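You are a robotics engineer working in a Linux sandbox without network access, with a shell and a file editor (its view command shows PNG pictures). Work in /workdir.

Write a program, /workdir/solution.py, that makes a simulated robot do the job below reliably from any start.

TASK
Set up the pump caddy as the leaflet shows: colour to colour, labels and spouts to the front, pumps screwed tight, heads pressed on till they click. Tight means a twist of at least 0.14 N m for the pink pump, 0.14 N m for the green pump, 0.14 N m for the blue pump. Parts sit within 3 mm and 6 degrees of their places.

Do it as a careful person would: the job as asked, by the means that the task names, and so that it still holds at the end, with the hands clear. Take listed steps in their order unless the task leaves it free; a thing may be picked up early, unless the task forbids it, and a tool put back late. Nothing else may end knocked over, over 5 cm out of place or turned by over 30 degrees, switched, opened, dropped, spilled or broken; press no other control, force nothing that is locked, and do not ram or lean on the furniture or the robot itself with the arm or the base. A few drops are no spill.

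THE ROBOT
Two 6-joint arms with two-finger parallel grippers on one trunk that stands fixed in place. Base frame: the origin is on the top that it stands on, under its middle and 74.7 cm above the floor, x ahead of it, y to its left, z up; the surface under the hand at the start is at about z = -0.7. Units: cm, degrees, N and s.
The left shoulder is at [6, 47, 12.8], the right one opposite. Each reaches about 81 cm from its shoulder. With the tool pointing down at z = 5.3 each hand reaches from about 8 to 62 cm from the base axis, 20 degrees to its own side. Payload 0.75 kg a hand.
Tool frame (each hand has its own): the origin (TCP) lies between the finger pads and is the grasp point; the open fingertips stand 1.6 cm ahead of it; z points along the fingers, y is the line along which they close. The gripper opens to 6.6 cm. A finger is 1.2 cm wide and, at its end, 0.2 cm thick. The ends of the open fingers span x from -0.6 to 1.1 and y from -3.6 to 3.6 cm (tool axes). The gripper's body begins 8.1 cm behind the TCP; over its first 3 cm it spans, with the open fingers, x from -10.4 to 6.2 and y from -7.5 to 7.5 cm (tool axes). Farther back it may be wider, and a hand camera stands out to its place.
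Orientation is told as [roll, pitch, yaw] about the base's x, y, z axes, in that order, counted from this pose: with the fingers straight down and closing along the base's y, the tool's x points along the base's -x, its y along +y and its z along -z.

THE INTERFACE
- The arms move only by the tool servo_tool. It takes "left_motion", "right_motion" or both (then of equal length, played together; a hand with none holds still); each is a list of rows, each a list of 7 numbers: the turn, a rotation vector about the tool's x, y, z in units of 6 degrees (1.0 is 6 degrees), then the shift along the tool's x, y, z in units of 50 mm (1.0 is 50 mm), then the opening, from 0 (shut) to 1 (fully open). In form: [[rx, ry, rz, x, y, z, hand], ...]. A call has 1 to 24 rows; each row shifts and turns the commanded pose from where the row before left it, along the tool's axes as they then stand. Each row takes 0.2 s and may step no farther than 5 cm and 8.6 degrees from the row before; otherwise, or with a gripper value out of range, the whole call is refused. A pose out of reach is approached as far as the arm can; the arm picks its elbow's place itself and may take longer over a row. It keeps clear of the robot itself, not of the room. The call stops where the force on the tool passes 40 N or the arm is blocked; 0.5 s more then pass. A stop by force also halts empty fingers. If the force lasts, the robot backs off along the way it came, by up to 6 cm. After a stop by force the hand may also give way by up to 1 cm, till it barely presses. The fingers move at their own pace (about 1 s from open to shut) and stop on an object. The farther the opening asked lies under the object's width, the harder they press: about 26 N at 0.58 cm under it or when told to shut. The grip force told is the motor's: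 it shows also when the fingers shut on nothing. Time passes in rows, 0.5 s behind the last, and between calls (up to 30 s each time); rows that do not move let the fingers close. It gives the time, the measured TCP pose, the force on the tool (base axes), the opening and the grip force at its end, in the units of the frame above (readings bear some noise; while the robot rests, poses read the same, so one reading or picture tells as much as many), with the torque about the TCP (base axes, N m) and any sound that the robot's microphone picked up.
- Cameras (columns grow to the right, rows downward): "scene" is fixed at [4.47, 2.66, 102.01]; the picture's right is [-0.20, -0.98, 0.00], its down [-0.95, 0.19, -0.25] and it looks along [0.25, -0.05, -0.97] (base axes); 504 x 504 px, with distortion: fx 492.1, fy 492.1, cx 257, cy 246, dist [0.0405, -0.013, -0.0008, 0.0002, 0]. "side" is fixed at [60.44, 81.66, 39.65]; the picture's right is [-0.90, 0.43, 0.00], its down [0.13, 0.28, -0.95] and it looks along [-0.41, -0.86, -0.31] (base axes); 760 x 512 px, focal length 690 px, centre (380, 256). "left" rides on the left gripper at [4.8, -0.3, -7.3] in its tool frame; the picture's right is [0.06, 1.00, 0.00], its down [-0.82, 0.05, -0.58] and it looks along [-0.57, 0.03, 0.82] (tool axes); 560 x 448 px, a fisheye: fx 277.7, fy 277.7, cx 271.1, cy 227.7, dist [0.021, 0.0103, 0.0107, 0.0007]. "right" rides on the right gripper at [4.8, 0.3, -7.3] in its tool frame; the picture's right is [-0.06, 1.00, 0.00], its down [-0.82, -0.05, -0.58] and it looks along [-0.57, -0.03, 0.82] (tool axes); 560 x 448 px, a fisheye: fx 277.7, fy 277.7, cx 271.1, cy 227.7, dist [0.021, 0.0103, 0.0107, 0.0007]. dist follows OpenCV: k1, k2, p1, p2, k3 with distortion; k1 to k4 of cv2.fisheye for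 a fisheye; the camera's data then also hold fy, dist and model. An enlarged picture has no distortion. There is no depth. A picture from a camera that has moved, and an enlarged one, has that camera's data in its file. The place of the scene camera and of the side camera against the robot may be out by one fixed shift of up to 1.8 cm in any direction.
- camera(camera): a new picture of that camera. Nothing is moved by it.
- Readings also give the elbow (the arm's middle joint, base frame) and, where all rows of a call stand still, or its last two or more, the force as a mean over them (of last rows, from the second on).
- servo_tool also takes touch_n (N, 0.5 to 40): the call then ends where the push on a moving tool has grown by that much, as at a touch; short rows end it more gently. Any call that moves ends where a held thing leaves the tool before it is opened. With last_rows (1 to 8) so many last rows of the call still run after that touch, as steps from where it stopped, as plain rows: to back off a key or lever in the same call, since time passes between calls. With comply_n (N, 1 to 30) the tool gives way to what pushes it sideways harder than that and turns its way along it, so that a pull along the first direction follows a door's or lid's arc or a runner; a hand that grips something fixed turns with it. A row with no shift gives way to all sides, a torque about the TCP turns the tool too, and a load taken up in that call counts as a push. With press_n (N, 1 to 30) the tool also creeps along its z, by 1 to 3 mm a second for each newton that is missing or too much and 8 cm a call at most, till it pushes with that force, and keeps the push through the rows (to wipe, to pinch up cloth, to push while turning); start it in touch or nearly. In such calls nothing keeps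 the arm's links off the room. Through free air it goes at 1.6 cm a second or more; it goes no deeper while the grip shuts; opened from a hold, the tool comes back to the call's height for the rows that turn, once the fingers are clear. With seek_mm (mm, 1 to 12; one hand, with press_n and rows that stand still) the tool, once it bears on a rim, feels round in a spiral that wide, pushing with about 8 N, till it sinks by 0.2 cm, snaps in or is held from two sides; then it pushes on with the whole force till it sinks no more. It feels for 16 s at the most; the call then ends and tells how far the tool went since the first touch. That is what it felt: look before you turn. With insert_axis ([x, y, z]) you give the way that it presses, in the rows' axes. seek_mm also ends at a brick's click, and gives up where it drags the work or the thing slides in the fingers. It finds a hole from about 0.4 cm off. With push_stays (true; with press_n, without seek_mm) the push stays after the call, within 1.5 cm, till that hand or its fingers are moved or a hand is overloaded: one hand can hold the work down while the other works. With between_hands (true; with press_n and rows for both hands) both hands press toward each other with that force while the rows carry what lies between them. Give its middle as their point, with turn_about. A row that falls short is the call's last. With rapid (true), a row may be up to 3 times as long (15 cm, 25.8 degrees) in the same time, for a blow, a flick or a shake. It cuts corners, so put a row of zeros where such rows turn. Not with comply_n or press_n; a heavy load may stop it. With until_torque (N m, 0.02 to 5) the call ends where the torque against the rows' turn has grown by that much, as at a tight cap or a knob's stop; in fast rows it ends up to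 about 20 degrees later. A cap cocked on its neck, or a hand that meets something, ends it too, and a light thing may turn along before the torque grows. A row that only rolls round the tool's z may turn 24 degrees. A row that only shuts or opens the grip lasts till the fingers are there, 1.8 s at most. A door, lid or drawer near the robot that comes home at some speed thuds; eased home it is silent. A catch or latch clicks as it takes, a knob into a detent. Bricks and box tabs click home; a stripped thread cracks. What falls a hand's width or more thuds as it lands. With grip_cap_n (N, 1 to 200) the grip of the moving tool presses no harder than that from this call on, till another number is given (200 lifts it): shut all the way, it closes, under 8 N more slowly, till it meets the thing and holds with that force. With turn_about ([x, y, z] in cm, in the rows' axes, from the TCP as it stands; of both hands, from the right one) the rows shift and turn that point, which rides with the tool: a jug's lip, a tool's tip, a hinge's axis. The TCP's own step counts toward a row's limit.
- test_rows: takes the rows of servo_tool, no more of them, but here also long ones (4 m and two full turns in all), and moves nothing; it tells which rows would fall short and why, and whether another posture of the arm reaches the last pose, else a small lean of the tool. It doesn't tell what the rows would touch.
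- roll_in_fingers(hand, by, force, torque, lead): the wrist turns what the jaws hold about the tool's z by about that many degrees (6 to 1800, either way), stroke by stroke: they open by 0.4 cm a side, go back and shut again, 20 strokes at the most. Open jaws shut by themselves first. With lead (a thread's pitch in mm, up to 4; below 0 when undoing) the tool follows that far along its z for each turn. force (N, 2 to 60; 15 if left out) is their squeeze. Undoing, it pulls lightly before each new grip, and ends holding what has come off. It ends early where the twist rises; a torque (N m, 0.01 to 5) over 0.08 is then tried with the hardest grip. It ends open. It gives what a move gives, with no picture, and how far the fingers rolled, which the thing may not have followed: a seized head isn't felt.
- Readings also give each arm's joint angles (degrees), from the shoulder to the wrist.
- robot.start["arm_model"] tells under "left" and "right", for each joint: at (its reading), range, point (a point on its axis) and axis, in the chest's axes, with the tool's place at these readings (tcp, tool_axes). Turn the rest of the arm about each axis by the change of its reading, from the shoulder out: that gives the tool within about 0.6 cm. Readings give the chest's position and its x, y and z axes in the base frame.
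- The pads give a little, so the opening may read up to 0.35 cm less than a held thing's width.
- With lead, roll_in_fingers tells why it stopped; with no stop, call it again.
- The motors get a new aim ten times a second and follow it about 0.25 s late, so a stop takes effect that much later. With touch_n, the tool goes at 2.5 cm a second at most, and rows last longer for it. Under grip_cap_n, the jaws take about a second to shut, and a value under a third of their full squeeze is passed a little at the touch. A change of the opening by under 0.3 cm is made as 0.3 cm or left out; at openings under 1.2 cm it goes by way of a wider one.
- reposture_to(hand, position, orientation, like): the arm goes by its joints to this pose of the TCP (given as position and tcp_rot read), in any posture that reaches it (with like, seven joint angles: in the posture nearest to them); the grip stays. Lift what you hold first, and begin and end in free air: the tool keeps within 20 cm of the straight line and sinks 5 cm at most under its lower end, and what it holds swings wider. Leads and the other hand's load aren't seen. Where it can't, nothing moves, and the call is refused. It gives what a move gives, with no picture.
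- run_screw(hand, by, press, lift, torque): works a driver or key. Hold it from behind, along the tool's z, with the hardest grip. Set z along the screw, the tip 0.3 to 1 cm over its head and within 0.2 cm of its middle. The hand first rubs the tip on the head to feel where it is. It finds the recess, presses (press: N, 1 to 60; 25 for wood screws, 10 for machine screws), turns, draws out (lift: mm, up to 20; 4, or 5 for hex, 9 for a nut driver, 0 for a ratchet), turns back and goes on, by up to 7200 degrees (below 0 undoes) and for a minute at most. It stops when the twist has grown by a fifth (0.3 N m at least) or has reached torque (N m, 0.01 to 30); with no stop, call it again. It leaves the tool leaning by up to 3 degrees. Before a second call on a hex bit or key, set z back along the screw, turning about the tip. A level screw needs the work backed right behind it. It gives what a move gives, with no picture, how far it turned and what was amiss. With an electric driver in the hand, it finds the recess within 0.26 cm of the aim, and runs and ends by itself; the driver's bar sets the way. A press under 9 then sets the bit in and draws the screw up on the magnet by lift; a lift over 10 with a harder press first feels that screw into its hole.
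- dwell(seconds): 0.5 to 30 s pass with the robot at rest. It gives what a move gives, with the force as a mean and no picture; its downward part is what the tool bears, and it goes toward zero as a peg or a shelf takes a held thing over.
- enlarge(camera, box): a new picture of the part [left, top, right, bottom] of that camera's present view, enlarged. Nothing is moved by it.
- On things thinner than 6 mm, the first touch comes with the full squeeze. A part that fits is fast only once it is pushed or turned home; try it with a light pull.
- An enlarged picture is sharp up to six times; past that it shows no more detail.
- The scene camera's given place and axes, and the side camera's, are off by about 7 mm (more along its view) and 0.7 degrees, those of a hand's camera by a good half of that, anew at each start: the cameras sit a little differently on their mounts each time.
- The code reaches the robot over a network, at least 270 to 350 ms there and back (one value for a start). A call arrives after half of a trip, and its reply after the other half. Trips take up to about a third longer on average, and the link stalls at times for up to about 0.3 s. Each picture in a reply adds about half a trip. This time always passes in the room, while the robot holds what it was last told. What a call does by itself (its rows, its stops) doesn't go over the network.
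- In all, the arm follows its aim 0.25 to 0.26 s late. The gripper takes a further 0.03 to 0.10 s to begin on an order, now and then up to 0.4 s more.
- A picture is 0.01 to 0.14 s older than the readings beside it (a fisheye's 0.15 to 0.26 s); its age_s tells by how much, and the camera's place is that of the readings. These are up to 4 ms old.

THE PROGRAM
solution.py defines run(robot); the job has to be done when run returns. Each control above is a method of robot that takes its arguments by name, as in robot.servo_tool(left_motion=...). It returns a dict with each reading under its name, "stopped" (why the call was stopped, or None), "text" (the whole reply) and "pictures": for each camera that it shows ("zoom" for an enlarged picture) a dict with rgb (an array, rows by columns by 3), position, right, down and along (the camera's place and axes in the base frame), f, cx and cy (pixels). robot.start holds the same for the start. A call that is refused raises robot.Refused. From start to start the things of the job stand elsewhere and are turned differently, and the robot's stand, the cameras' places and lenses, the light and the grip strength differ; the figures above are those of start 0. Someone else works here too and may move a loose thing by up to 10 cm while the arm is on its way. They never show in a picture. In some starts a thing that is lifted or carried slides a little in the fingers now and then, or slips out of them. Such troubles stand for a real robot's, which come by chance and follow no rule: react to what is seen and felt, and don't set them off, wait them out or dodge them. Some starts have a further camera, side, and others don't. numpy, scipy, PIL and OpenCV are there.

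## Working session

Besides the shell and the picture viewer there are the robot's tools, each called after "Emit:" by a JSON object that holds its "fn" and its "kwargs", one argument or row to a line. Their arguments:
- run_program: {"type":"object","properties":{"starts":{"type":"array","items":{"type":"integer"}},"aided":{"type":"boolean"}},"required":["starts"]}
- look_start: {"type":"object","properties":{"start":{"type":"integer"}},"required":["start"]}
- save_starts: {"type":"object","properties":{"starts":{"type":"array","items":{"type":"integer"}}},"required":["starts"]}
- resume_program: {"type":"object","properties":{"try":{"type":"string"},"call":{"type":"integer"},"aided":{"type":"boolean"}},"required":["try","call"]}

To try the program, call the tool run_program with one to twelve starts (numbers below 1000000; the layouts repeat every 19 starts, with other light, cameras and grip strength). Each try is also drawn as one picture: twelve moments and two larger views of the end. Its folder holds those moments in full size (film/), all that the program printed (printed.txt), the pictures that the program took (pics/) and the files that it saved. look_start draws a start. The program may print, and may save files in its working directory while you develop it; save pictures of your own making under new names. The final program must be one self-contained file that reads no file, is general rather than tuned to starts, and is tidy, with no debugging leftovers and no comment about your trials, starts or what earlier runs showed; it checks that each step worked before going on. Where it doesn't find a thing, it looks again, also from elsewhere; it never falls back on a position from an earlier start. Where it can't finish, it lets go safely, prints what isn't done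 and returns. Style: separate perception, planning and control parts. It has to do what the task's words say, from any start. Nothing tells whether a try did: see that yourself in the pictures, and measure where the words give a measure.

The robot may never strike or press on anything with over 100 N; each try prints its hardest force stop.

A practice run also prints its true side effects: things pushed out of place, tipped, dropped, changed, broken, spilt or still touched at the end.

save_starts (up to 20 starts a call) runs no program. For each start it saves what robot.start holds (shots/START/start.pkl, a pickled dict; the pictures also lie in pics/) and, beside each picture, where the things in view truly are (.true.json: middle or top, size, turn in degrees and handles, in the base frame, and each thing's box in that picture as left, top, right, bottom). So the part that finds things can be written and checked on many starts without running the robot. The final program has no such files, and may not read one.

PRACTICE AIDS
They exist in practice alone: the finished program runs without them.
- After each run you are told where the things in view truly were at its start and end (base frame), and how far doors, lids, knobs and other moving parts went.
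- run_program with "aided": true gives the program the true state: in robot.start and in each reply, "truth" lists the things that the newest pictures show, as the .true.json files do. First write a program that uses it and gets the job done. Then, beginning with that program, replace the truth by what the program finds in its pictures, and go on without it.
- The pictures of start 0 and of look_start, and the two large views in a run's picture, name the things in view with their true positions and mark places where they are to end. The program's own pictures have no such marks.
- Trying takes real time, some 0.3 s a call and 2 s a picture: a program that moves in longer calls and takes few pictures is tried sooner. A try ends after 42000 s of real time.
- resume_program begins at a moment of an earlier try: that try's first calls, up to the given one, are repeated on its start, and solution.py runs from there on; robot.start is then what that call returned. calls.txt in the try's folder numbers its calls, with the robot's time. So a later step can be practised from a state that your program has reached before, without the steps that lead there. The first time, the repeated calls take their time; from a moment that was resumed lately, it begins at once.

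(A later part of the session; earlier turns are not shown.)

```bash
cd /workdir && ls -la . src dev runs && wc -l src/*
```

```text
.:
total 84
drwxr-xr-x  9 agent agent  4096 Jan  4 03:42 .
drwxr-xr-x 22 root  root   4096 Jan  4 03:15 ..
drwxr-xr-x  2 agent agent  4096 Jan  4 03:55 dev
drwxr-xr-x  2 agent agent  4096 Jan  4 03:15 pics
drwxr-xr-x  8 agent agent  4096 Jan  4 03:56 runs
drwxr-xr-x 21 agent agent  4096 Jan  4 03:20 shots
-rw-r--r--  1 agent agent 38244 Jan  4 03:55 solution.py
drwxr-xr-x  2 agent agent  4096 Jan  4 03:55 src
drwxr-xr-x  3 agent agent  4096 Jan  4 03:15 start0
-rw-r--r--  1 agent agent  2762 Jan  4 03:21 truth_all.txt
drwxr-xr-x  2 agent agent  4096 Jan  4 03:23 v

dev:
total 196
drwxr-xr-x 2 agent agent   4096 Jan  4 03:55 .
drwxr-xr-x 9 agent agent   4096 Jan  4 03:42 ..
-rw-r--r-- 1 agent agent    690 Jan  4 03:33 an1.py
-rw-r--r-- 1 agent agent   1241 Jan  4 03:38 an2.py
-rw-r--r-- 1 agent agent    153 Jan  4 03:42 build.py
-rw-r--r-- 1 agent agent 108044 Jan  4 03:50 calib.pkl
-rw-r--r-- 1 agent agent   1628 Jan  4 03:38 cam0.py
-rw-r--r-- 1 agent agent   1131 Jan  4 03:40 col.py
-rw-r--r-- 1 agent agent   1496 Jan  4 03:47 dv.py
-rw-r--r-- 1 agent agent   2384 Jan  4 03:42 exp_calib.py
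-rw-r--r-- 1 agent agent   1185 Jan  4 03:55 exp_settle.py
-rw-r--r-- 1 agent agent   1372 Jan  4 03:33 kin0.py
-rw-r--r-- 1 agent agent   1628 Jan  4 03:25 lib0.py
-rw-r--r-- 1 agent agent    698 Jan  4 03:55 rec.py
-rw-r--r-- 1 agent agent   2953 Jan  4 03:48 shapefit.py
-rw-r--r-- 1 agent agent    777 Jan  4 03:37 sheet.py
-rw-r--r-- 1 agent agent    904 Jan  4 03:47 t1.py
-rw-r--r-- 1 agent agent   1129 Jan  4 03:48 t2.py
-rw-r--r-- 1 agent agent   1411 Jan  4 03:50 t3.py
-rw-r--r-- 1 agent agent   1252 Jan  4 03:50 t4.py
-rw-r--r-- 1 agent agent    626 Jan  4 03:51 t5.py
-rw-r--r-- 1 agent agent   1571 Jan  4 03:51 t6.py
-rw-r--r-- 1 agent agent   1043 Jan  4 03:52 t7.py

runs:
total 32
drwxr-xr-x 8 agent agent 4096 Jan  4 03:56 .
drwxr-xr-x 9 agent agent 4096 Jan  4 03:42 ..
drwxr-xr-x 4 agent agent 4096 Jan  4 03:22 002_start1
drwxr-xr-x 4 agent agent 4096 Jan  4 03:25 003_start1
drwxr-xr-x 4 agent agent 4096 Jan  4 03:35 004_start0
drwxr-xr-x 4 agent agent 4096 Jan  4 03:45 005_start17
drwxr-xr-x 4 agent agent 4096 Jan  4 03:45 005_start36
drwxr-xr-x 4 agent agent 4096 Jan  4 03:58 006_start2

src:
total 60
drwxr-xr-x 2 agent agent  4096 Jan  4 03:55 .
drwxr-xr-x 9 agent agent  4096 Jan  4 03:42 ..
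-rw-r--r-- 1 agent agent   818 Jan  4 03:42 00_head.py
-rw-r--r-- 1 agent agent  4175 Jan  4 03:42 10_geometry.py
-rw-r--r-- 1 agent agent  8122 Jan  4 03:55 20_models.py
-rw-r--r-- 1 agent agent 13489 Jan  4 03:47 30_vision.py
-rw-r--r-- 1 agent agent  4140 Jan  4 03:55 35_calib.py
-rw-r--r-- 1 agent agent  5617 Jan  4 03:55 60_control.py
   23 src/00_head.py
  132 src/10_geometry.py
  171 src/20_models.py
  257 src/30_vision.py
   87 src/35_calib.py
  120 src/60_control.py
  790 total
```

```bash
cd /workdir && cat src/00_head.py src/10_geometry.py src/20_models.py
```

```text
"""Sets up the pump caddy: drip trough, bottles, pumps and pump heads, in the leaflet's order.

Parts of the program:
  geometry    poses and the arms' kinematics
  models      the shapes of the parts and of the fingers
  perception  pictures, fitting of models to edges, finding the parts, calibration of the arms
  planning    choice of grips, arms and free places
  control     moving an arm precisely in spite of its friction
  task        the steps of the job, each with its check

Lengths are in cm; joint angles are in degrees, other angles in radians unless a name says otherwise.
"""
import itertools
import math

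import cv2
import numpy as np
from scipy.spatial import ConvexHull
from scipy.spatial.transform import Rotation

COLOURS = ("pink", "green", "blue")
SIDES = ("left", "right")
DEG = math.pi / 180


# ======================================================================================
# Geometry
# ======================================================================================

X, Y, Z = np.eye(3)
FINGERS_DOWN = np.diag([-1.0, 1.0, -1.0])


def unit(v):
    v = np.asarray(v, float)
    return v / np.maximum(np.linalg.norm(v, axis=-1, keepdims=True), 1e-12)


def rot(vector):
    return cv2.Rodrigues(np.asarray(vector, float).reshape(3, 1))[0]


def rot_vector(matrix):
    return Rotation.from_matrix(matrix).as_rotvec()


def pose(rotation=None, position=None):
    T = np.eye(4)
    if rotation is not None:
        T[:3, :3] = rotation
    if position is not None:
        T[:3, 3] = position
    return T


def level_pose(x, y, z, yaw=0.0):
    return pose(rot(Z * yaw), [x, y, z])


def inverse(T):
    return pose(T[:3, :3].T, -T[:3, :3].T @ T[:3, 3])


def apply(T, points):
    return np.asarray(points, float) @ T[:3, :3].T + T[:3, 3]


def shifted(T, shift):
    return pose(T[:3, :3], T[:3, 3] + shift)


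def nudged(T, twist):
    """T shifted by twist[:3] and turned about its own origin by twist[3:], both in the outer axes."""
    return pose(rot(twist[3:]) @ T[:3, :3], T[:3, 3] + twist[:3])


def twist_between(start, end):
    return np.r_[end[:3, 3] - start[:3, 3], rot_vector(end[:3, :3] @ start[:3, :3].T)]


def blend(start, end, share):
    return nudged(start, share * twist_between(start, end))


def wrap(angle, period=2 * math.pi):
    return (angle + period / 2) % period - period / 2


def heading(vector):
    return math.atan2(vector[1], vector[0])


def yaw_of(T):
    return heading(T[:3, 0])


def tilt_of(T):
    return math.acos(np.clip(T[2, 2], -1, 1))


def cross_matrix(v):
    return np.array([[0, -v[2], v[1]], [v[2], 0, -v[0]], [-v[1], v[0], 0.0]])


def spread(shift, turn):
    """Covariance of a pose from standard deviations: cm and degrees, each one value or three."""
    return np.diag(np.r_[np.broadcast_to(shift, 3), np.broadcast_to(turn, 3) * DEG] ** 2)


class Kinematics:
    """The six joints of one arm as its motors read them."""

    JOINTS = [0, 1, 3, 4, 5, 6]

    def __init__(self, start, side):
        model = start["arm_model"][side]
        chest = pose(Rotation.from_matrix(np.array(start["chest axes"]).T).as_matrix(), start["chest position"])
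        self.at = np.array(model["at"])[self.JOINTS]
        self.limits = np.array(model["range"])[self.JOINTS]
        self.points = apply(chest, np.array(model["point"])[self.JOINTS])
        self.axes = unit(np.array(model["axis"])[self.JOINTS] @ chest[:3, :3].T)
        self.tool = chest @ pose(Rotation.from_matrix(np.array(model["tool_axes"]).T).as_matrix(), model["tcp"])
        self.shoulder = self.points[1]

    def chain(self, q):
        """The tool's pose, and a point on each joint's axis and that axis."""
        R, t = np.eye(3), np.zeros(3)
        points, axes = np.empty((6, 3)), np.empty((6, 3))
        for i in range(6):
            points[i], axes[i] = R @ self.points[i] + t, R @ self.axes[i]
            turn = rot(axes[i] * ((q[i] - self.at[i]) * DEG))
            R, t = turn @ R, turn @ (t - points[i]) + points[i]
        return pose(R, t) @ self.tool, points, axes

    def forward(self, q):
        return self.chain(q)[0]

    def jacobian(self, q):
        """The tool's pose and its twist for each degree of each joint."""
        T, points, axes = self.chain(q)
        return T, np.vstack([np.cross(axes, T[:3, 3] - points).T, axes.T]) * DEG

    def solve(self, target, q):
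        """Joint angles near q for the target, and by how much (cm) they miss it."""
        q = np.array(q, float)
        weight = np.array([1, 1, 1, 20, 20, 20.0])
        for _ in range(40):
            T, J = self.jacobian(q)
            error, J = twist_between(T, target) * weight, J * weight[:, None]
            step = np.linalg.solve(J.T @ J + 1e-5 * np.eye(6), J.T @ error)
            moved = np.clip(q + step / max(1.0, abs(step).max() / 20), self.limits[:, 0], self.limits[:, 1]) - q
            if abs(moved).max() < 1e-3:
                break
            q += moved
        return q, float(np.linalg.norm(error))


# ======================================================================================
# Models
# ======================================================================================
# The caddy's frame is the world of this program: its origin lies under the caddy's middle on
# the work board, x runs along the row of pockets to the right, y to the back and z up.
# Each part has its origin on its own axis, z up, and its front (label, spout) towards -y.

CADDY_SIZE = np.array([22.44, 12.44, 3.6])
POCKET_PITCH, POCKET_Y, POCKET_WIDTH, POCKET_FLOOR = 7.2, 2.65, 5.04, 0.6
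STRIP_Y, STRIP_SIZE = -0.66, (4.4, 0.845)
SLOT_Y, SLOT_SIZE, SLOT_FLOOR = -3.43, (16.23, 4.02), 2.4
TROUGH_SIZE = np.array([16.0, 3.8, 2.0])
BOTTLE_WIDTH, BOTTLE_SHOULDER, BOTTLE_HEIGHT = 4.9, 9.2, 10.5
COLLAR_RADIUS, COLLAR_HEIGHT, STEM_TOP, TUBE_LENGTH = 1.58, 1.7, 3.35, 7.8
HEAD_RADIUS, HEAD_HEIGHT, SPOUT_REACH = 1.23, 2.3, 4.25
RACK_HEIGHT = 8.4
FULL_OPENING, FINGERTIP = 6.6, 1.6

_AROUND = np.arange(16) * math.pi / 8
SUPPORT_DIRECTIONS = np.vstack(
    [np.c_[np.cos(_AROUND) * math.cos(e), np.sin(_AROUND) * math.cos(e), np.full(16, math.sin(e))]
     for e in (-math.pi / 4, 0, math.pi / 4)] + [Z, -Z])


class Solid:
    """A convex piece of a shape. `edge` tells how its outline looks; None if it only hides things."""

    def __init__(self, vertices, edge=None, weight=1.0):
        self.vertices, self.edge, self.weight = np.asarray(vertices, float), edge, weight
        self.middle = self.vertices.mean(0)
        self.radius = np.linalg.norm(self.vertices - self.middle, axis=1).max()
        few = len(self.vertices) <= 24
        self.normals = np.unique(ConvexHull(self.vertices).equations[:, :3].round(6), axis=0) if few \
            else SUPPORT_DIRECTIONS
        self.offsets = (self.vertices @ self.normals.T).max(0)

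    def crossing(self, eye, rays, margin):
        """Where lines from the eye enter and leave the solid grown by margin, in lengths of their rays."""
        rate = rays @ self.normals.T
        with np.errstate(divide="ignore", invalid="ignore"):
            t = (self.offsets + margin - self.normals @ eye) / np.where(rate == 0, 1e-12, rate)
        return np.where(rate < 0, t, -np.inf).max(1), np.where(rate >= 0, t, np.inf).min(1)

    def distance(self, points):
        """How far points lie outside the solid at the least; negative inside."""
        return (points @ self.normals.T - self.offsets).max(-1)

    def outline(self, eye):
        """The closed line on the solid that the eye sees as its outline."""
        along = unit(self.middle - eye)
        right = unit(np.cross(along, X if abs(along[0]) < 0.9 else Y))
        rays = self.vertices - eye
        flat = np.c_[rays @ right, rays @ np.cross(along, right)] / np.maximum(rays @ along, 1e-3)[:, None]
        return self.vertices[cv2.convexHull(flat.astype(np.float32), returnPoints=False)[:, 0]]


class Mark:
    """A closed flat line on a shape's surface that shows as an edge."""

    def __init__(self, points, normal, edge, weight=1.0):
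        self.points, self.normal = np.asarray(points, float), np.asarray(normal, float)
        self.edge, self.weight = edge, weight
        self.middle = self.points.mean(0)


class Shape:
    def __init__(self, solids, marks=()):
        self.solids, self.marks = list(solids), list(marks)
        self.vertices = np.vstack([s.vertices for s in self.solids])


def ring(radius, z, count=40):
    a = np.arange(count) * 2 * math.pi / count
    return np.c_[radius * np.cos(a), radius * np.sin(a), np.full(count, z)]


def lathe(*profile):
    return np.vstack([ring(radius, z) for radius, z in profile])


def oblong(x, y, z, width, depth, radius=0.0):
    a = np.linspace(0, math.pi / 2, 6 if radius else 1)
    return np.vstack([
        np.c_[x + sx * (width / 2 - radius) + radius * np.cos(a + k * math.pi / 2),
              y + sy * (depth / 2 - radius) + radius * np.sin(a + k * math.pi / 2), np.full(len(a), z)]
        for k, (sx, sy) in enumerate(((1, 1), (-1, 1), (-1, -1), (1, -1)))])


def block(low, high, corner=0.0, top=0.0, foot=0.0):
    """A box with rounded upright corners and rounded top and foot edges."""
    (x, y), (width, depth) = (np.add(low, high) / 2)[:2], np.subtract(high, low)[:2]
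    layers = []
    for z, radius, way in ((low[2], foot, 1), (high[2], top, -1)):
        for a in np.linspace(0, math.pi / 2, 5 if radius else 1):
            inset = radius * (1 - math.cos(a))
            layers.append(oblong(x, y, z + way * radius * (1 - math.sin(a)), width - 2 * inset, depth - 2 * inset,
                                 max(corner - inset, 0.01) if corner else 0.0))
    return np.vstack(layers)


def upright_oblong(x, y, z, width, height):
    return np.array([[x + sx * width / 2, y, z + sz * height / 2] for sx, sz in ((1, 1), (-1, 1), (-1, -1), (1, -1))])


def caddy_shape(order):
    """The caddy with its pockets' colours in this order from left to right."""
    half, top = CADDY_SIZE / 2, CADDY_SIZE[2]
    marks = [Mark(oblong(0, SLOT_Y, top, *SLOT_SIZE, 0.44), Z, "dark")]
    for colour, x in zip(order, (-POCKET_PITCH, 0, POCKET_PITCH)):
        marks += [Mark(oblong(x, STRIP_Y, top + 0.03, *STRIP_SIZE), Z, colour),
                  Mark(oblong(x, POCKET_Y, top, POCKET_WIDTH, POCKET_WIDTH, 0.44), Z, "dark")]
    body = block([-half[0], 0.04 - half[1], 0], [half[0], 0.04 + half[1], top], 0.45, 0.31, 0.2)
    return Shape([Solid(body, "light", 0.3)], marks)


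def bottle_shape(colour):
    half = BOTTLE_WIDTH / 2
    return Shape([Solid(block([-half, -half, 0], [half, half, BOTTLE_SHOULDER], 0.6, 0.5, 0.4), colour),
                  Solid(lathe((1.1, BOTTLE_SHOULDER), (1.16, 9.6), (1.16, 10.2), (1.1, BOTTLE_HEIGHT)), colour)],
                 [Mark(ring(0.87, BOTTLE_HEIGHT), Z, "dark")])


def pump_shape(colour):
    """The origin lies on the collar's lower rim."""
    collar = lathe((COLLAR_RADIUS, 0), (COLLAR_RADIUS, COLLAR_HEIGHT - 0.2), (COLLAR_RADIUS - 0.2, COLLAR_HEIGHT))
    return Shape([Solid(collar, colour),
                  Solid(lathe((0.4, COLLAR_HEIGHT), (0.4, STEM_TOP - 0.1), (0.3, STEM_TOP)), "light"),
                  Solid(lathe((0.25, 0), (0.25, -TUBE_LENGTH)), "any"),
                  Solid(lathe((0.6, 0), (0.6, -1.6), (0.25, -2.2)))])


def head_shape(colour):
    disc = lathe((0.95, 1.0), (HEAD_RADIUS, 1.5), (HEAD_RADIUS, 2.05), (1.05, HEAD_HEIGHT))
    return Shape([Solid(disc, colour), Solid(lathe((0.95, 0), (0.95, 1.0)), colour),
                  Solid(block([-0.4, -SPOUT_REACH, 1.3], [0.4, 0, 2.1], 0.2, 0.2, 0.2), colour)])


def trough_shape():
    half = TROUGH_SIZE / 2
    return Shape([Solid(block([-half[0], -half[1], 0], [half[0], half[1], TROUGH_SIZE[2]], 0.35))],
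                 [Mark(oblong(0, 0, TROUGH_SIZE[2], TROUGH_SIZE[0] - 0.1, TROUGH_SIZE[1] - 0.1, 0.3), Z, "any")])


def box_corners(xs, ys, zs):
    return np.array(list(itertools.product(xs, ys, zs)), float)


# One finger in the tool's frame, with its pad at y = 0: a wedge on a wider knuckle.
FINGER_WEDGE = np.vstack([box_corners((-0.154, 0.752), (0.012, 0.256), (FINGERTIP,)),
                          box_corners((-1.689, 1.666), (0.411, 2.271), (-3.0,))])
FINGER_KNUCKLE = np.vstack([box_corners((-1.75, 1.65), (0.42, 2.3), (-3.0,)),
                            box_corners((-2.7, 2.4), (0.6, 4.0), (-4.3, -6.5))])


def fingers_shape(opening):
    """Both fingers in the tool's frame."""
    return Shape([Solid((piece + [0, opening / 2, 0]) * [1, way, 1], edge)
                  for piece, edge in ((FINGER_WEDGE, "dark"), (FINGER_KNUCKLE, None)) for way in (1, -1)])


class Thing:
    """A shape at a pose. `spread` is the covariance of that pose; None if the pose is taken as known."""

    def __init__(self, name, shape, place, spread=None, seen=True):
        self.name, self.shape, self.pose, self.spread = name, shape, place, spread
        self.seen = seen  # False: it hides other things, but its own edges are not used

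    def at(self, place=None, spread=None, seen=True):
        return Thing(self.name, self.shape, self.pose if place is None else place, spread, seen)
```

```bash
cd /workdir && cat src/30_vision.py src/35_calib.py src/60_control.py
```

```text
# ======================================================================================
# Perception: pictures
# ======================================================================================

HUE_RANGES = {"pink": (318, 366), "green": (88, 160), "blue": (198, 240)}


def ramp(value, low, high):
    return np.clip((value - low) / (high - low), 0, 1)


class Picture:
    """A white-balanced picture with its lens. `pose` is the camera's: x right, y down, z along the view."""

    def __init__(self, data, white=None):
        self.f = np.array([data["f"], data.get("fy", data["f"])])
        self.centre = np.array([data["cx"], data["cy"]])
        self.fisheye = data.get("model") == "fisheye"
        self.dist = np.asarray(data.get("dist", np.zeros(5)), float)
        axes = Rotation.from_matrix(np.c_[data["right"], data["down"], data["along"]]).as_matrix()
        self.told = pose(axes, data["position"])
        self.pose = self.told
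        self.white = self.white_of(data["rgb"]) if white is None else white
        self.rgb = (data["rgb"] / self.white).astype(np.float32)
        self.size = np.array(self.rgb.shape[1::-1])
        self.hsv = cv2.cvtColor(cv2.GaussianBlur(self.rgb, (0, 0), 0.6), cv2.COLOR_RGB2HSV)
        self._masks = {}

    @staticmethod
    def white_of(rgb):
        pixels = cv2.blur(rgb, (3, 3)).reshape(-1, 3).astype(float)
        darkest = pixels.min(1)
        return np.maximum(np.median(pixels[darkest >= np.percentile(darkest, 96)], axis=0), 1.0)

    def mask(self, colour):
        """How well each pixel fits the colour, from 0 to 1."""
        if colour not in self._masks:
            hue, saturation, value = cv2.split(self.hsv)
            low, high = HUE_RANGES[colour]
            off = abs((hue - (low + high) / 2 + 180) % 360 - 180) - (high - low) / 2
            self._masks[colour] = (ramp(off, 6, -2) * ramp(saturation, 0.14, 0.26)
                                   * ramp(saturation * value, 0.03, 0.06)).astype(np.float32)
        return self._masks[colour]

    def lens(self, local):
        """Pixels of points given in the camera's frame."""
        x, y, z = local[..., 0], local[..., 1], local[..., 2]
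        if self.fisheye:
            r = np.maximum(np.hypot(x, y), 1e-9)
            angle = np.arctan2(r, z)
            scale = angle * np.polyval(np.r_[self.dist[3::-1], 1], np.minimum(angle, 1.4) ** 2) / r
            return np.stack([x * scale, y * scale], -1) * self.f + self.centre
        x, y = x / np.maximum(z, 1e-3), y / np.maximum(z, 1e-3)
        k1, k2, p1, p2, k3 = self.dist
        r2 = np.minimum(x * x + y * y, 1.5)
        scale = 1 + r2 * (k1 + r2 * (k2 + r2 * k3))
        return np.stack([x * scale + 2 * p1 * x * y + p2 * (r2 + 2 * x * x),
                         y * scale + 2 * p2 * x * y + p1 * (r2 + 2 * y * y)], -1) * self.f + self.centre

    def project(self, points):
        return self.lens(apply(inverse(self.pose), points))

    def rays(self, pixels):
        pixels = np.asarray(pixels, float)
        flat = (pixels - self.centre) / self.f
        for _ in range(8):
            r = np.maximum(np.linalg.norm(flat, axis=-1, keepdims=True), 1e-9)
            local = np.concatenate([flat / r * np.sin(r), np.cos(r)] if self.fisheye else [flat, np.ones_like(r)], -1)
            flat = flat + 0.8 * (pixels - self.lens(local)) / self.f
        return unit(local) @ self.pose[:3, :3].T

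    def on_level(self, pixels, z):
        """The points at height z that show at these pixels."""
        rays, eye = self.rays(pixels), self.pose[:3, 3]
        return eye + rays * ((z - eye[2]) / np.minimum(rays[..., 2:], -1e-3))

    def shows(self, pixels, margin=3.0):
        inside = np.all((pixels > margin) & (pixels < self.size - 1 - margin), axis=-1)
        if self.fisheye:
            inside &= np.linalg.norm((pixels - self.centre) / self.f, axis=-1) < 1.06
        return inside

    @staticmethod
    def sample(layer, pixels):
        pixels = np.atleast_2d(pixels).astype(np.float32)
        grid = pixels if pixels.ndim == 3 else pixels[:, None]
        values = cv2.remap(layer, grid, None, cv2.INTER_LINEAR, borderMode=cv2.BORDER_REPLICATE)
        return values if pixels.ndim == 3 else values[:, 0]


# ======================================================================================
# Perception: fitting models to the edges in a picture
# ======================================================================================

def hidden(eye, points, things, own=None, skip=None, colour=None):
    """Which points the things hide from the eye. Solids of `colour` also blot out what lies before them."""
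    result, rays = np.zeros(len(points), bool), points - eye
    lengths = np.linalg.norm(rays, axis=1)
    for thing in things:
        local_eye, local_rays = apply(inverse(thing.pose), eye), rays @ thing.pose[:3, :3]
        for solid in thing.shape.solids:
            if solid is skip and thing is own:
                continue
            to_middle = solid.middle - local_eye
            near = np.linalg.norm(np.cross(local_rays, to_middle), axis=1) < (solid.radius + 0.3) * lengths
            near &= ~result
            if near.any():
                enter, leave = solid.crossing(local_eye, local_rays[near], -0.03 if thing is own else 0.12)
                end = np.inf if colour in COLOURS and solid.edge == colour else 1 - 0.3 / lengths[near]
                result[near] = (enter < leave) & (leave > 0) & (enter < end)
    return result


def expected_edges(picture, thing, things, spacing):
    """Points on the thing's visible edges, about `spacing` pixels apart.

    Gives the points in the thing's frame, the edges' outward normals in the picture, their looks and weights.
    """
    eye = picture.pose[:3, 3]
    local_eye = apply(inverse(thing.pose), eye)
    lines = [(s.outline(local_eye), s, s) for s in thing.shape.solids if s.edge]
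    lines += [(m.points, m, None) for m in thing.shape.marks if unit(local_eye - m.middle) @ m.normal > 0.15]
    found = []
    for line, source, solid in lines:
        line = np.vstack([line, line[:1]])
        corners = picture.project(apply(thing.pose, line))
        run = np.r_[0, np.cumsum(np.minimum(np.linalg.norm(np.diff(corners, axis=0), axis=1), 600) + 1e-6)]
        stops = np.linspace(0, run[-1], int(np.clip(run[-1] / spacing, 12, 160)), endpoint=False) + spacing / 3
        points, before, after = (np.stack([np.interp((stops + d) % run[-1], run, line[:, k]) for k in range(3)], -1)
                                 for d in (0, -1.0, 1.0))
        world = apply(thing.pose, points)
        pixels = picture.project(world)
        along = unit(picture.project(apply(thing.pose, after)) - picture.project(apply(thing.pose, before)))
        normals = along[:, ::-1] * [1, -1]
        inward = picture.project(apply(thing.pose, points + 0.02 * (source.middle - points))) - pixels
        normals *= -np.sign((normals * inward).sum(1))[:, None]
        keep = picture.shows(pixels, 5)
        if keep.any():
            keep[keep] = ~hidden(eye, world[keep], things, thing, solid, source.edge if solid else None)
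        if keep.any():
            found.append((points[keep], normals[keep], source.edge, source.weight))
    return found


def find_edges(picture, pixels, normals, look, reach):
    """Searches across each expected edge. Gives how far off the edge lies (pixels) and how sure that is."""
    steps = np.arange(-math.ceil(reach) - 3.5, math.ceil(reach) + 3.51, 0.5)
    grid = pixels[:, None] + steps[None, :, None] * normals[:, None]
    side = normals[:, None, ::-1] * [1, -1]
    rgb = sum(picture.sample(picture.rgb, grid + k * side) for k in (-1, 0, 1)) / 3

    def at(profile, offset):
        return profile[:, 6 + offset:profile.shape[1] - 6 + offset]

    def flanks(profile):
        return sum(at(profile, -k) for k in (3, 4, 5, 6)) / 4, sum(at(profile, k) for k in (3, 4, 5, 6)) / 4

    slope = np.linalg.norm(at(rgb, 2) + at(rgb, 1) - at(rgb, -1) - at(rgb, -2), axis=-1) / 2
    if look in COLOURS:
        inner, outer = flanks(picture.sample(picture.mask(look), grid))
        fits = ramp(inner - outer, 0.3, 0.8) * ramp(slope, 0.01, 0.05)
    else:
        inner, outer = flanks(rgb.mean(-1))
        contrast = (inner - outer) / (inner + outer + 0.1)
        if look == "any":
            fits = ramp(slope / (inner + outer + 0.1), 0.03, 0.12)
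        else:
            fits = ramp(contrast if look == "light" else -contrast, 0.015, 0.08)
        if picture.fisheye and look != "dark":
            fits *= ramp(outer, 0.2, 0.3) if look == "any" else ramp(inner, 0.2, 0.3)
    peak = (slope[:, 1:-1] >= slope[:, :-2]) & (slope[:, 1:-1] > slope[:, 2:])
    places = steps[7:-7]
    merit = peak * (fits * np.sqrt(slope))[:, 1:-1] * np.exp(-0.7 * (places / reach) ** 2)
    rows, best = np.arange(len(pixels)), merit.argmax(1)
    left, middle, right = (slope[rows, best + k] for k in range(3))
    offsets = places[best] + 0.25 * (left - right) / np.minimum(left - 2 * middle + right, -1e-9)
    sure = np.where(merit[rows, best] > 0, fits[rows, best + 1], 0.0)
    return np.where(sure > 0, offsets, 0.0), sure


class Fit:
    """Adjusts the camera's pose and the poses of the uncertain things until their edges lie on the picture's.

    `camera_spread` is the covariance of the camera's pose, None if that is fixed.
    Afterwards `poses`, `spreads`, `support` (the share of a thing's visible edges that were met) and
    `count` (how many were) hold the outcome by the things' names, the camera's under "camera".
    """

    EDGE_NOISE = 1.0  # pixels; generous, since neighbouring samples err alike

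    def __init__(self, picture, things, camera_spread=None, reaches=(10, 6, 3, 2), spacing=5.0):
        self.picture = picture
        self.things = [t.at(t.pose, t.spread, t.seen) for t in things]
        self.free = [("camera", picture, camera_spread)] if camera_spread is not None else []
        self.free += [(t.name, t, t.spread) for t in self.things if t.spread is not None]
        self.priors = [owner.pose for _, owner, _ in self.free]
        self.slots = {name: slice(6 * k, 6 * k + 6) for k, (name, _, _) in enumerate(self.free)}
        self.prior_weight = np.zeros((6 * len(self.free),) * 2)
        for name, _, covariance in self.free:
            self.prior_weight[self.slots[name], self.slots[name]] = np.linalg.inv(covariance)
        self.weight, self.matches = self.prior_weight, []
        for reach in reaches:
            self.match(reach, spacing)
            for share in (0.6, 0.35, 0.25) if self.free else ():
                self.adjust(max(share * reach, 0.6))
        self.report()

    def match(self, reach, spacing):
        self.matches = []
        for thing in self.things:
            edges = expected_edges(self.picture, thing, self.things, spacing) if thing.seen else []
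            for points, normals, look, weight in edges:
                pixels = self.picture.project(apply(thing.pose, points))
                offsets, sure = find_edges(self.picture, pixels, normals, look, reach)
                self.matches.append((thing, points, normals, (pixels * normals).sum(1) + offsets, sure, weight))

    def misses(self, thing, points, normals, targets):
        return targets - (self.picture.project(apply(thing.pose, points)) * normals).sum(1)

    def adjust(self, tolerance):
        weight = self.prior_weight.copy()
        pull = weight @ np.concatenate([twist_between(owner.pose, prior)
                                        for (_, owner, _), prior in zip(self.free, self.priors)])
        camera = self.picture.pose
        for thing, points, normals, targets, sure, trust in self.matches:
            world = apply(thing.pose, points)
            shown = self.picture.project(world[None] + np.vstack([np.zeros(3), 1e-3 * np.eye(3)])[:, None])
            across = (shown * normals).sum(-1)
            gradient, miss = (across[1:] - across[0]).T / 1e-3, targets - across[0]
            J = np.zeros((len(points), len(pull)))
            if "camera" in self.slots:
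                J[:, self.slots["camera"]] = -np.c_[gradient, np.cross(world - camera[:3, 3], gradient)]
            if thing.name in self.slots:
                J[:, self.slots[thing.name]] = np.c_[gradient, np.cross(world - thing.pose[:3, 3], gradient)]
            w = sure * trust / (1 + (miss / tolerance) ** 2) ** 2 / max(self.EDGE_NOISE, tolerance) ** 2
            weight += J.T @ (J * w[:, None])
            pull += J.T @ (miss * w)
        step = np.linalg.solve(weight, pull)
        for name, owner, _ in self.free:
            owner.pose = nudged(owner.pose, step[self.slots[name]])
        self.weight = weight

    def report(self):
        covariance = np.linalg.inv(self.weight) if self.free else None
        self.spreads = {name: covariance[s, s] for name, s in self.slots.items()}
        self.poses = {t.name: t.pose for t in self.things}
        self.poses["camera"] = self.picture.pose
        met, expected = (dict.fromkeys(self.poses, 0.0) for _ in range(2))
        for thing, points, normals, targets, sure, trust in self.matches:
            good = (abs(self.misses(thing, points, normals, targets)) < 1.3) & (sure > 0.25)
            for name in (thing.name, "camera"):
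                met[name] += trust * good.sum()
                expected[name] += trust * len(good)
        self.count = met
        self.support = {name: met[name] / max(expected[name], 1.0) for name in met}


# ======================================================================================
# Perception: where a hand truly is
# ======================================================================================

class Calibration:
    """Maps an arm's joint readings to its tool's true pose, learnt from what its camera sees.

    The unknowns are the joints' offsets, their sag under the arm's weight, the place of the robot's
    base in the world and the place of the camera on the hand.
    """

    OFFSETS, SAG, BASE, MOUNT = slice(0, 6), slice(6, 12), slice(12, 18), slice(18, 24)
    LEFT_OVER = spread(0.05, 0.15)  # what this model does not explain, at the tool
    PRIOR = np.r_[[1.5, 1.5, 1.5, 3, 3, 3], [0.01, 0.4, 0.5, 0.8, 0.8, 0.01],
                  [2.5, 2.5, 1.0], np.array([0.1, 0.1, 1.5]) * DEG, [0.3] * 3, [0.35 * DEG] * 3]

    def __init__(self, kinematics, base, mount):
        self.kinematics, self.first_base, self.first_mount = kinematics, base, mount
        self.values, self.covariance = np.zeros(24), np.diag(self.PRIOR ** 2)
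        self.base, self.mount = base, mount
        self.sightings, self.mount_sightings = [], []

    def levers(self, q):
        """How far the hand's weight hangs out from each joint's axis, in half metres."""
        T, points, axes = self.kinematics.chain(q)
        return np.cross(axes, apply(T, [0, 0, -12]) - points)[:, 2] / -50

    def errors(self, q):
        return self.values[self.OFFSETS] + self.values[self.SAG] * self.levers(q)

    def tool(self, q):
        return self.base @ self.kinematics.forward(q + self.errors(q))

    def solve(self, target, q):
        """Joint readings near q that put the tool at the target, and by how much they miss it."""
        target, miss = inverse(self.base) @ target, 0.0
        for _ in range(2):
            errors = self.errors(q)
            true, miss = self.kinematics.solve(target, q + errors)
            q = true - errors
        return q, miss

    def camera(self, q):
        """The camera's pose, its twist for each unknown, and the covariance of what is left over."""
        T, joints = self.kinematics.jacobian(q + self.errors(q))
        tool = self.base @ T
        camera = tool @ self.mount

        def carried(origin):
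            return np.block([[np.eye(3), -cross_matrix(camera[:3, 3] - origin)], [np.zeros((3, 3)), np.eye(3)]])

        from_tool = carried(tool[:3, 3])
        joints = from_tool @ np.kron(np.eye(2), self.base[:3, :3]) @ joints
        J = np.hstack([joints, joints * self.levers(q), carried(self.base[:3, 3]), np.kron(np.eye(2), tool[:3, :3])])
        return camera, J, from_tool @ self.LEFT_OVER @ from_tool.T

    def camera_spread(self, q):
        _, J, left_over = self.camera(q)
        return J @ self.covariance @ J.T + 2 * left_over

    def add_sighting(self, q, camera, covariance):
        self.sightings = self.sightings[-59:] + [(q, camera, covariance)]
        self.refit()

    def add_mount_sighting(self, mount, covariance):
        self.mount_sightings.append((mount, covariance))
        self.refit()

    def refit(self):
        for _ in range(3):
            weight = np.diag(self.PRIOR ** -2.0)
            pull = -weight @ self.values
            terms = [(np.eye(24)[self.MOUNT], twist_between(self.mount, mount), covariance)
                     for mount, covariance in self.mount_sightings]
            for q, seen, covariance in self.sightings:
                camera, J, left_over = self.camera(q)
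                terms.append((J, twist_between(camera, seen), covariance + left_over))
            for J, miss, covariance in terms:
                surprise = miss @ np.linalg.solve(covariance + J @ self.covariance @ J.T, miss)
                w = np.linalg.inv(covariance) / max(1.0, surprise / 20)
                weight, pull = weight + J.T @ w @ J, pull + J.T @ w @ miss
            self.values = self.values + np.linalg.solve(weight, pull)
            self.base = nudged(self.first_base, self.values[self.BASE])
            self.mount = nudged(self.first_mount, self.values[self.MOUNT])
        self.covariance = np.linalg.inv(weight)


# ======================================================================================
# Control
# ======================================================================================

class Trouble(Exception):
    """A step did not go as planned."""


class Friction:
    """Each joint stops short of its aim: by `centre` plus or minus `half`, as it was moving. Both are tracked."""

    def __init__(self):
        self.state = np.c_[np.zeros(6), [0.2, 0.95, 0.55, 0.17, 0.27, 0.2]]
        self.covariance = np.array([np.diag([0.3, 0.1 + 0.15 * half]) ** 2 for half in self.state[:, 1]])

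    def lead(self, ways):
        return self.state[:, 0] + ways * self.state[:, 1]

    def learn(self, ways, lags, travel):
        self.covariance[:, 0, 0] += 0.06 ** 2 + min(0.01 * travel, 0.3) ** 2
        for joint in np.flatnonzero(ways):
            h, P = np.array([1, ways[joint]]), self.covariance[joint]
            gain = P @ h / (h @ P @ h + 0.07 ** 2)
            self.state[joint] += gain * np.clip(lags[joint] - h @ self.state[joint], -1, 1)
            self.covariance[joint] = P - np.outer(gain, h @ P)
        self.state[:, 1] = np.clip(self.state[:, 1], 0.05, 1.8)


def told_tool(reply, side):
    turn = Rotation.from_euler("xyz", reply[side + "_tcp_rot"], degrees=True).as_matrix()
    return pose(turn @ FINGERS_DOWN, reply[side + "_position"])


class Arm:
    """One arm with its hand and camera. Poses are the tool's true ones, in the world."""

    def __init__(self, robot, side):
        self.robot, self.side = robot, side
        self.kinematics = Kinematics(robot.start, side)
        self.told_mount = inverse(self.kinematics.tool) @ Picture(robot.start["pictures"][side]).told
        self.calibration = Calibration(self.kinematics, np.eye(4), self.told_mount)
        self.friction = Friction()
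        self.aim = self.kinematics.tool  # where the motors are told to put the tool, in the robot's base frame
        self.opening = FULL_OPENING
        self.correction = np.eye(4)  # from the calibrated pose to the one that the last picture showed
        self.held = None  # a Thing, posed in the tool's frame
        self.white = None
        self.read(robot.start)

    def read(self, reply):
        self.reply = reply
        q = np.array(reply[self.side + "_joint angles"])[Kinematics.JOINTS]
        T, J = self.kinematics.jacobian(q)
        weight = np.r_[[1 / 0.015] * 3, [1 / (0.05 * DEG)] * 3]
        J, miss = J * weight[:, None], twist_between(T, told_tool(reply, self.side)) * weight
        self.q = q + np.linalg.solve(J.T @ J + np.eye(6) / 0.035 ** 2, J.T @ miss)
        self.width = reply[self.side + "_width"]

    @property
    def tool(self):
        return self.correction @ self.calibration.tool(self.q)

    def solve(self, target, q=None):
        return self.calibration.solve(inverse(self.correction) @ target, self.q if q is None else q)

    def send(self, aims, **options):
        """Plays joint aims, one a row. Gives why that was stopped, or None."""
        rows, last = [], self.aim
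        for q in aims:
            end = self.kinematics.forward(q)
            twist = twist_between(last, end)
            parts = math.ceil(max(np.linalg.norm(twist[:3]) / 4.8, np.linalg.norm(twist[3:]) / (8.3 * DEG), 1e-6))
            for T in [nudged(last, twist * (k + 1) / parts) for k in range(parts)]:
                step = inverse(last) @ T
                rows.append((T, [*(rot_vector(step[:3, :3]) / (6 * DEG)), *(step[:3, 3] / 5),
                                 self.opening / FULL_OPENING]))
                last = T
        for first in range(0, len(rows), 24):
            batch = rows[first:first + 24]
            motion = [[float(value) for value in row] for _, row in batch]
            self.read(self.robot.servo_tool(**{self.side + "_motion": motion}, **options))
            self.aim = batch[-1][0]
            if self.reply["stopped"]:
                self.aim = self.kinematics.forward(self.q)
                return self.reply["stopped"]
        return None

    def follow(self, path, free=True, relax=True, **options):
        """Leads the joints along a path, one place a row, each ahead by what its friction takes."""
        aims, ways, turned_at, start = [], np.zeros(6), self.q.copy(), self.q
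        for q in path:
            moved = q - turned_at
            ways = np.where(abs(moved) > 0.05, np.sign(moved), ways)
            turned_at = np.where((abs(moved) > 0.05) | (moved * ways > 0), q, turned_at)
            aims.append(q + self.friction.lead(ways))
        last = aims[-1]
        aims += [last, last] + ([path[-1] + self.friction.lead(np.zeros(6))] if relax else [])
        stopped = self.send(aims, **options)
        if free and not stopped:
            self.friction.learn(ways, last - self.q, abs(self.q - start).max())
        return stopped

    def settle(self, target, shift=0.04, turn=0.25 * DEG, tries=4):
        """Corrects the last small error. Gives the twist that is left."""
        q, _ = self.solve(target)
        for _ in range(tries):
            error = twist_between(self.tool, target)
            if np.linalg.norm(error[:3]) < shift and np.linalg.norm(error[3:]) < turn:
                break
            self.follow([q])
        return twist_between(self.tool, target)

    def picture(self):
        data = self.robot.camera(camera=self.side)["pictures"][self.side]
        picture = Picture(data, self.white)
        self.q = self.kinematics.solve(picture.told @ inverse(self.told_mount), self.q)[0]
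        picture.pose = self.calibration.camera(self.q)[0]
        return picture
```

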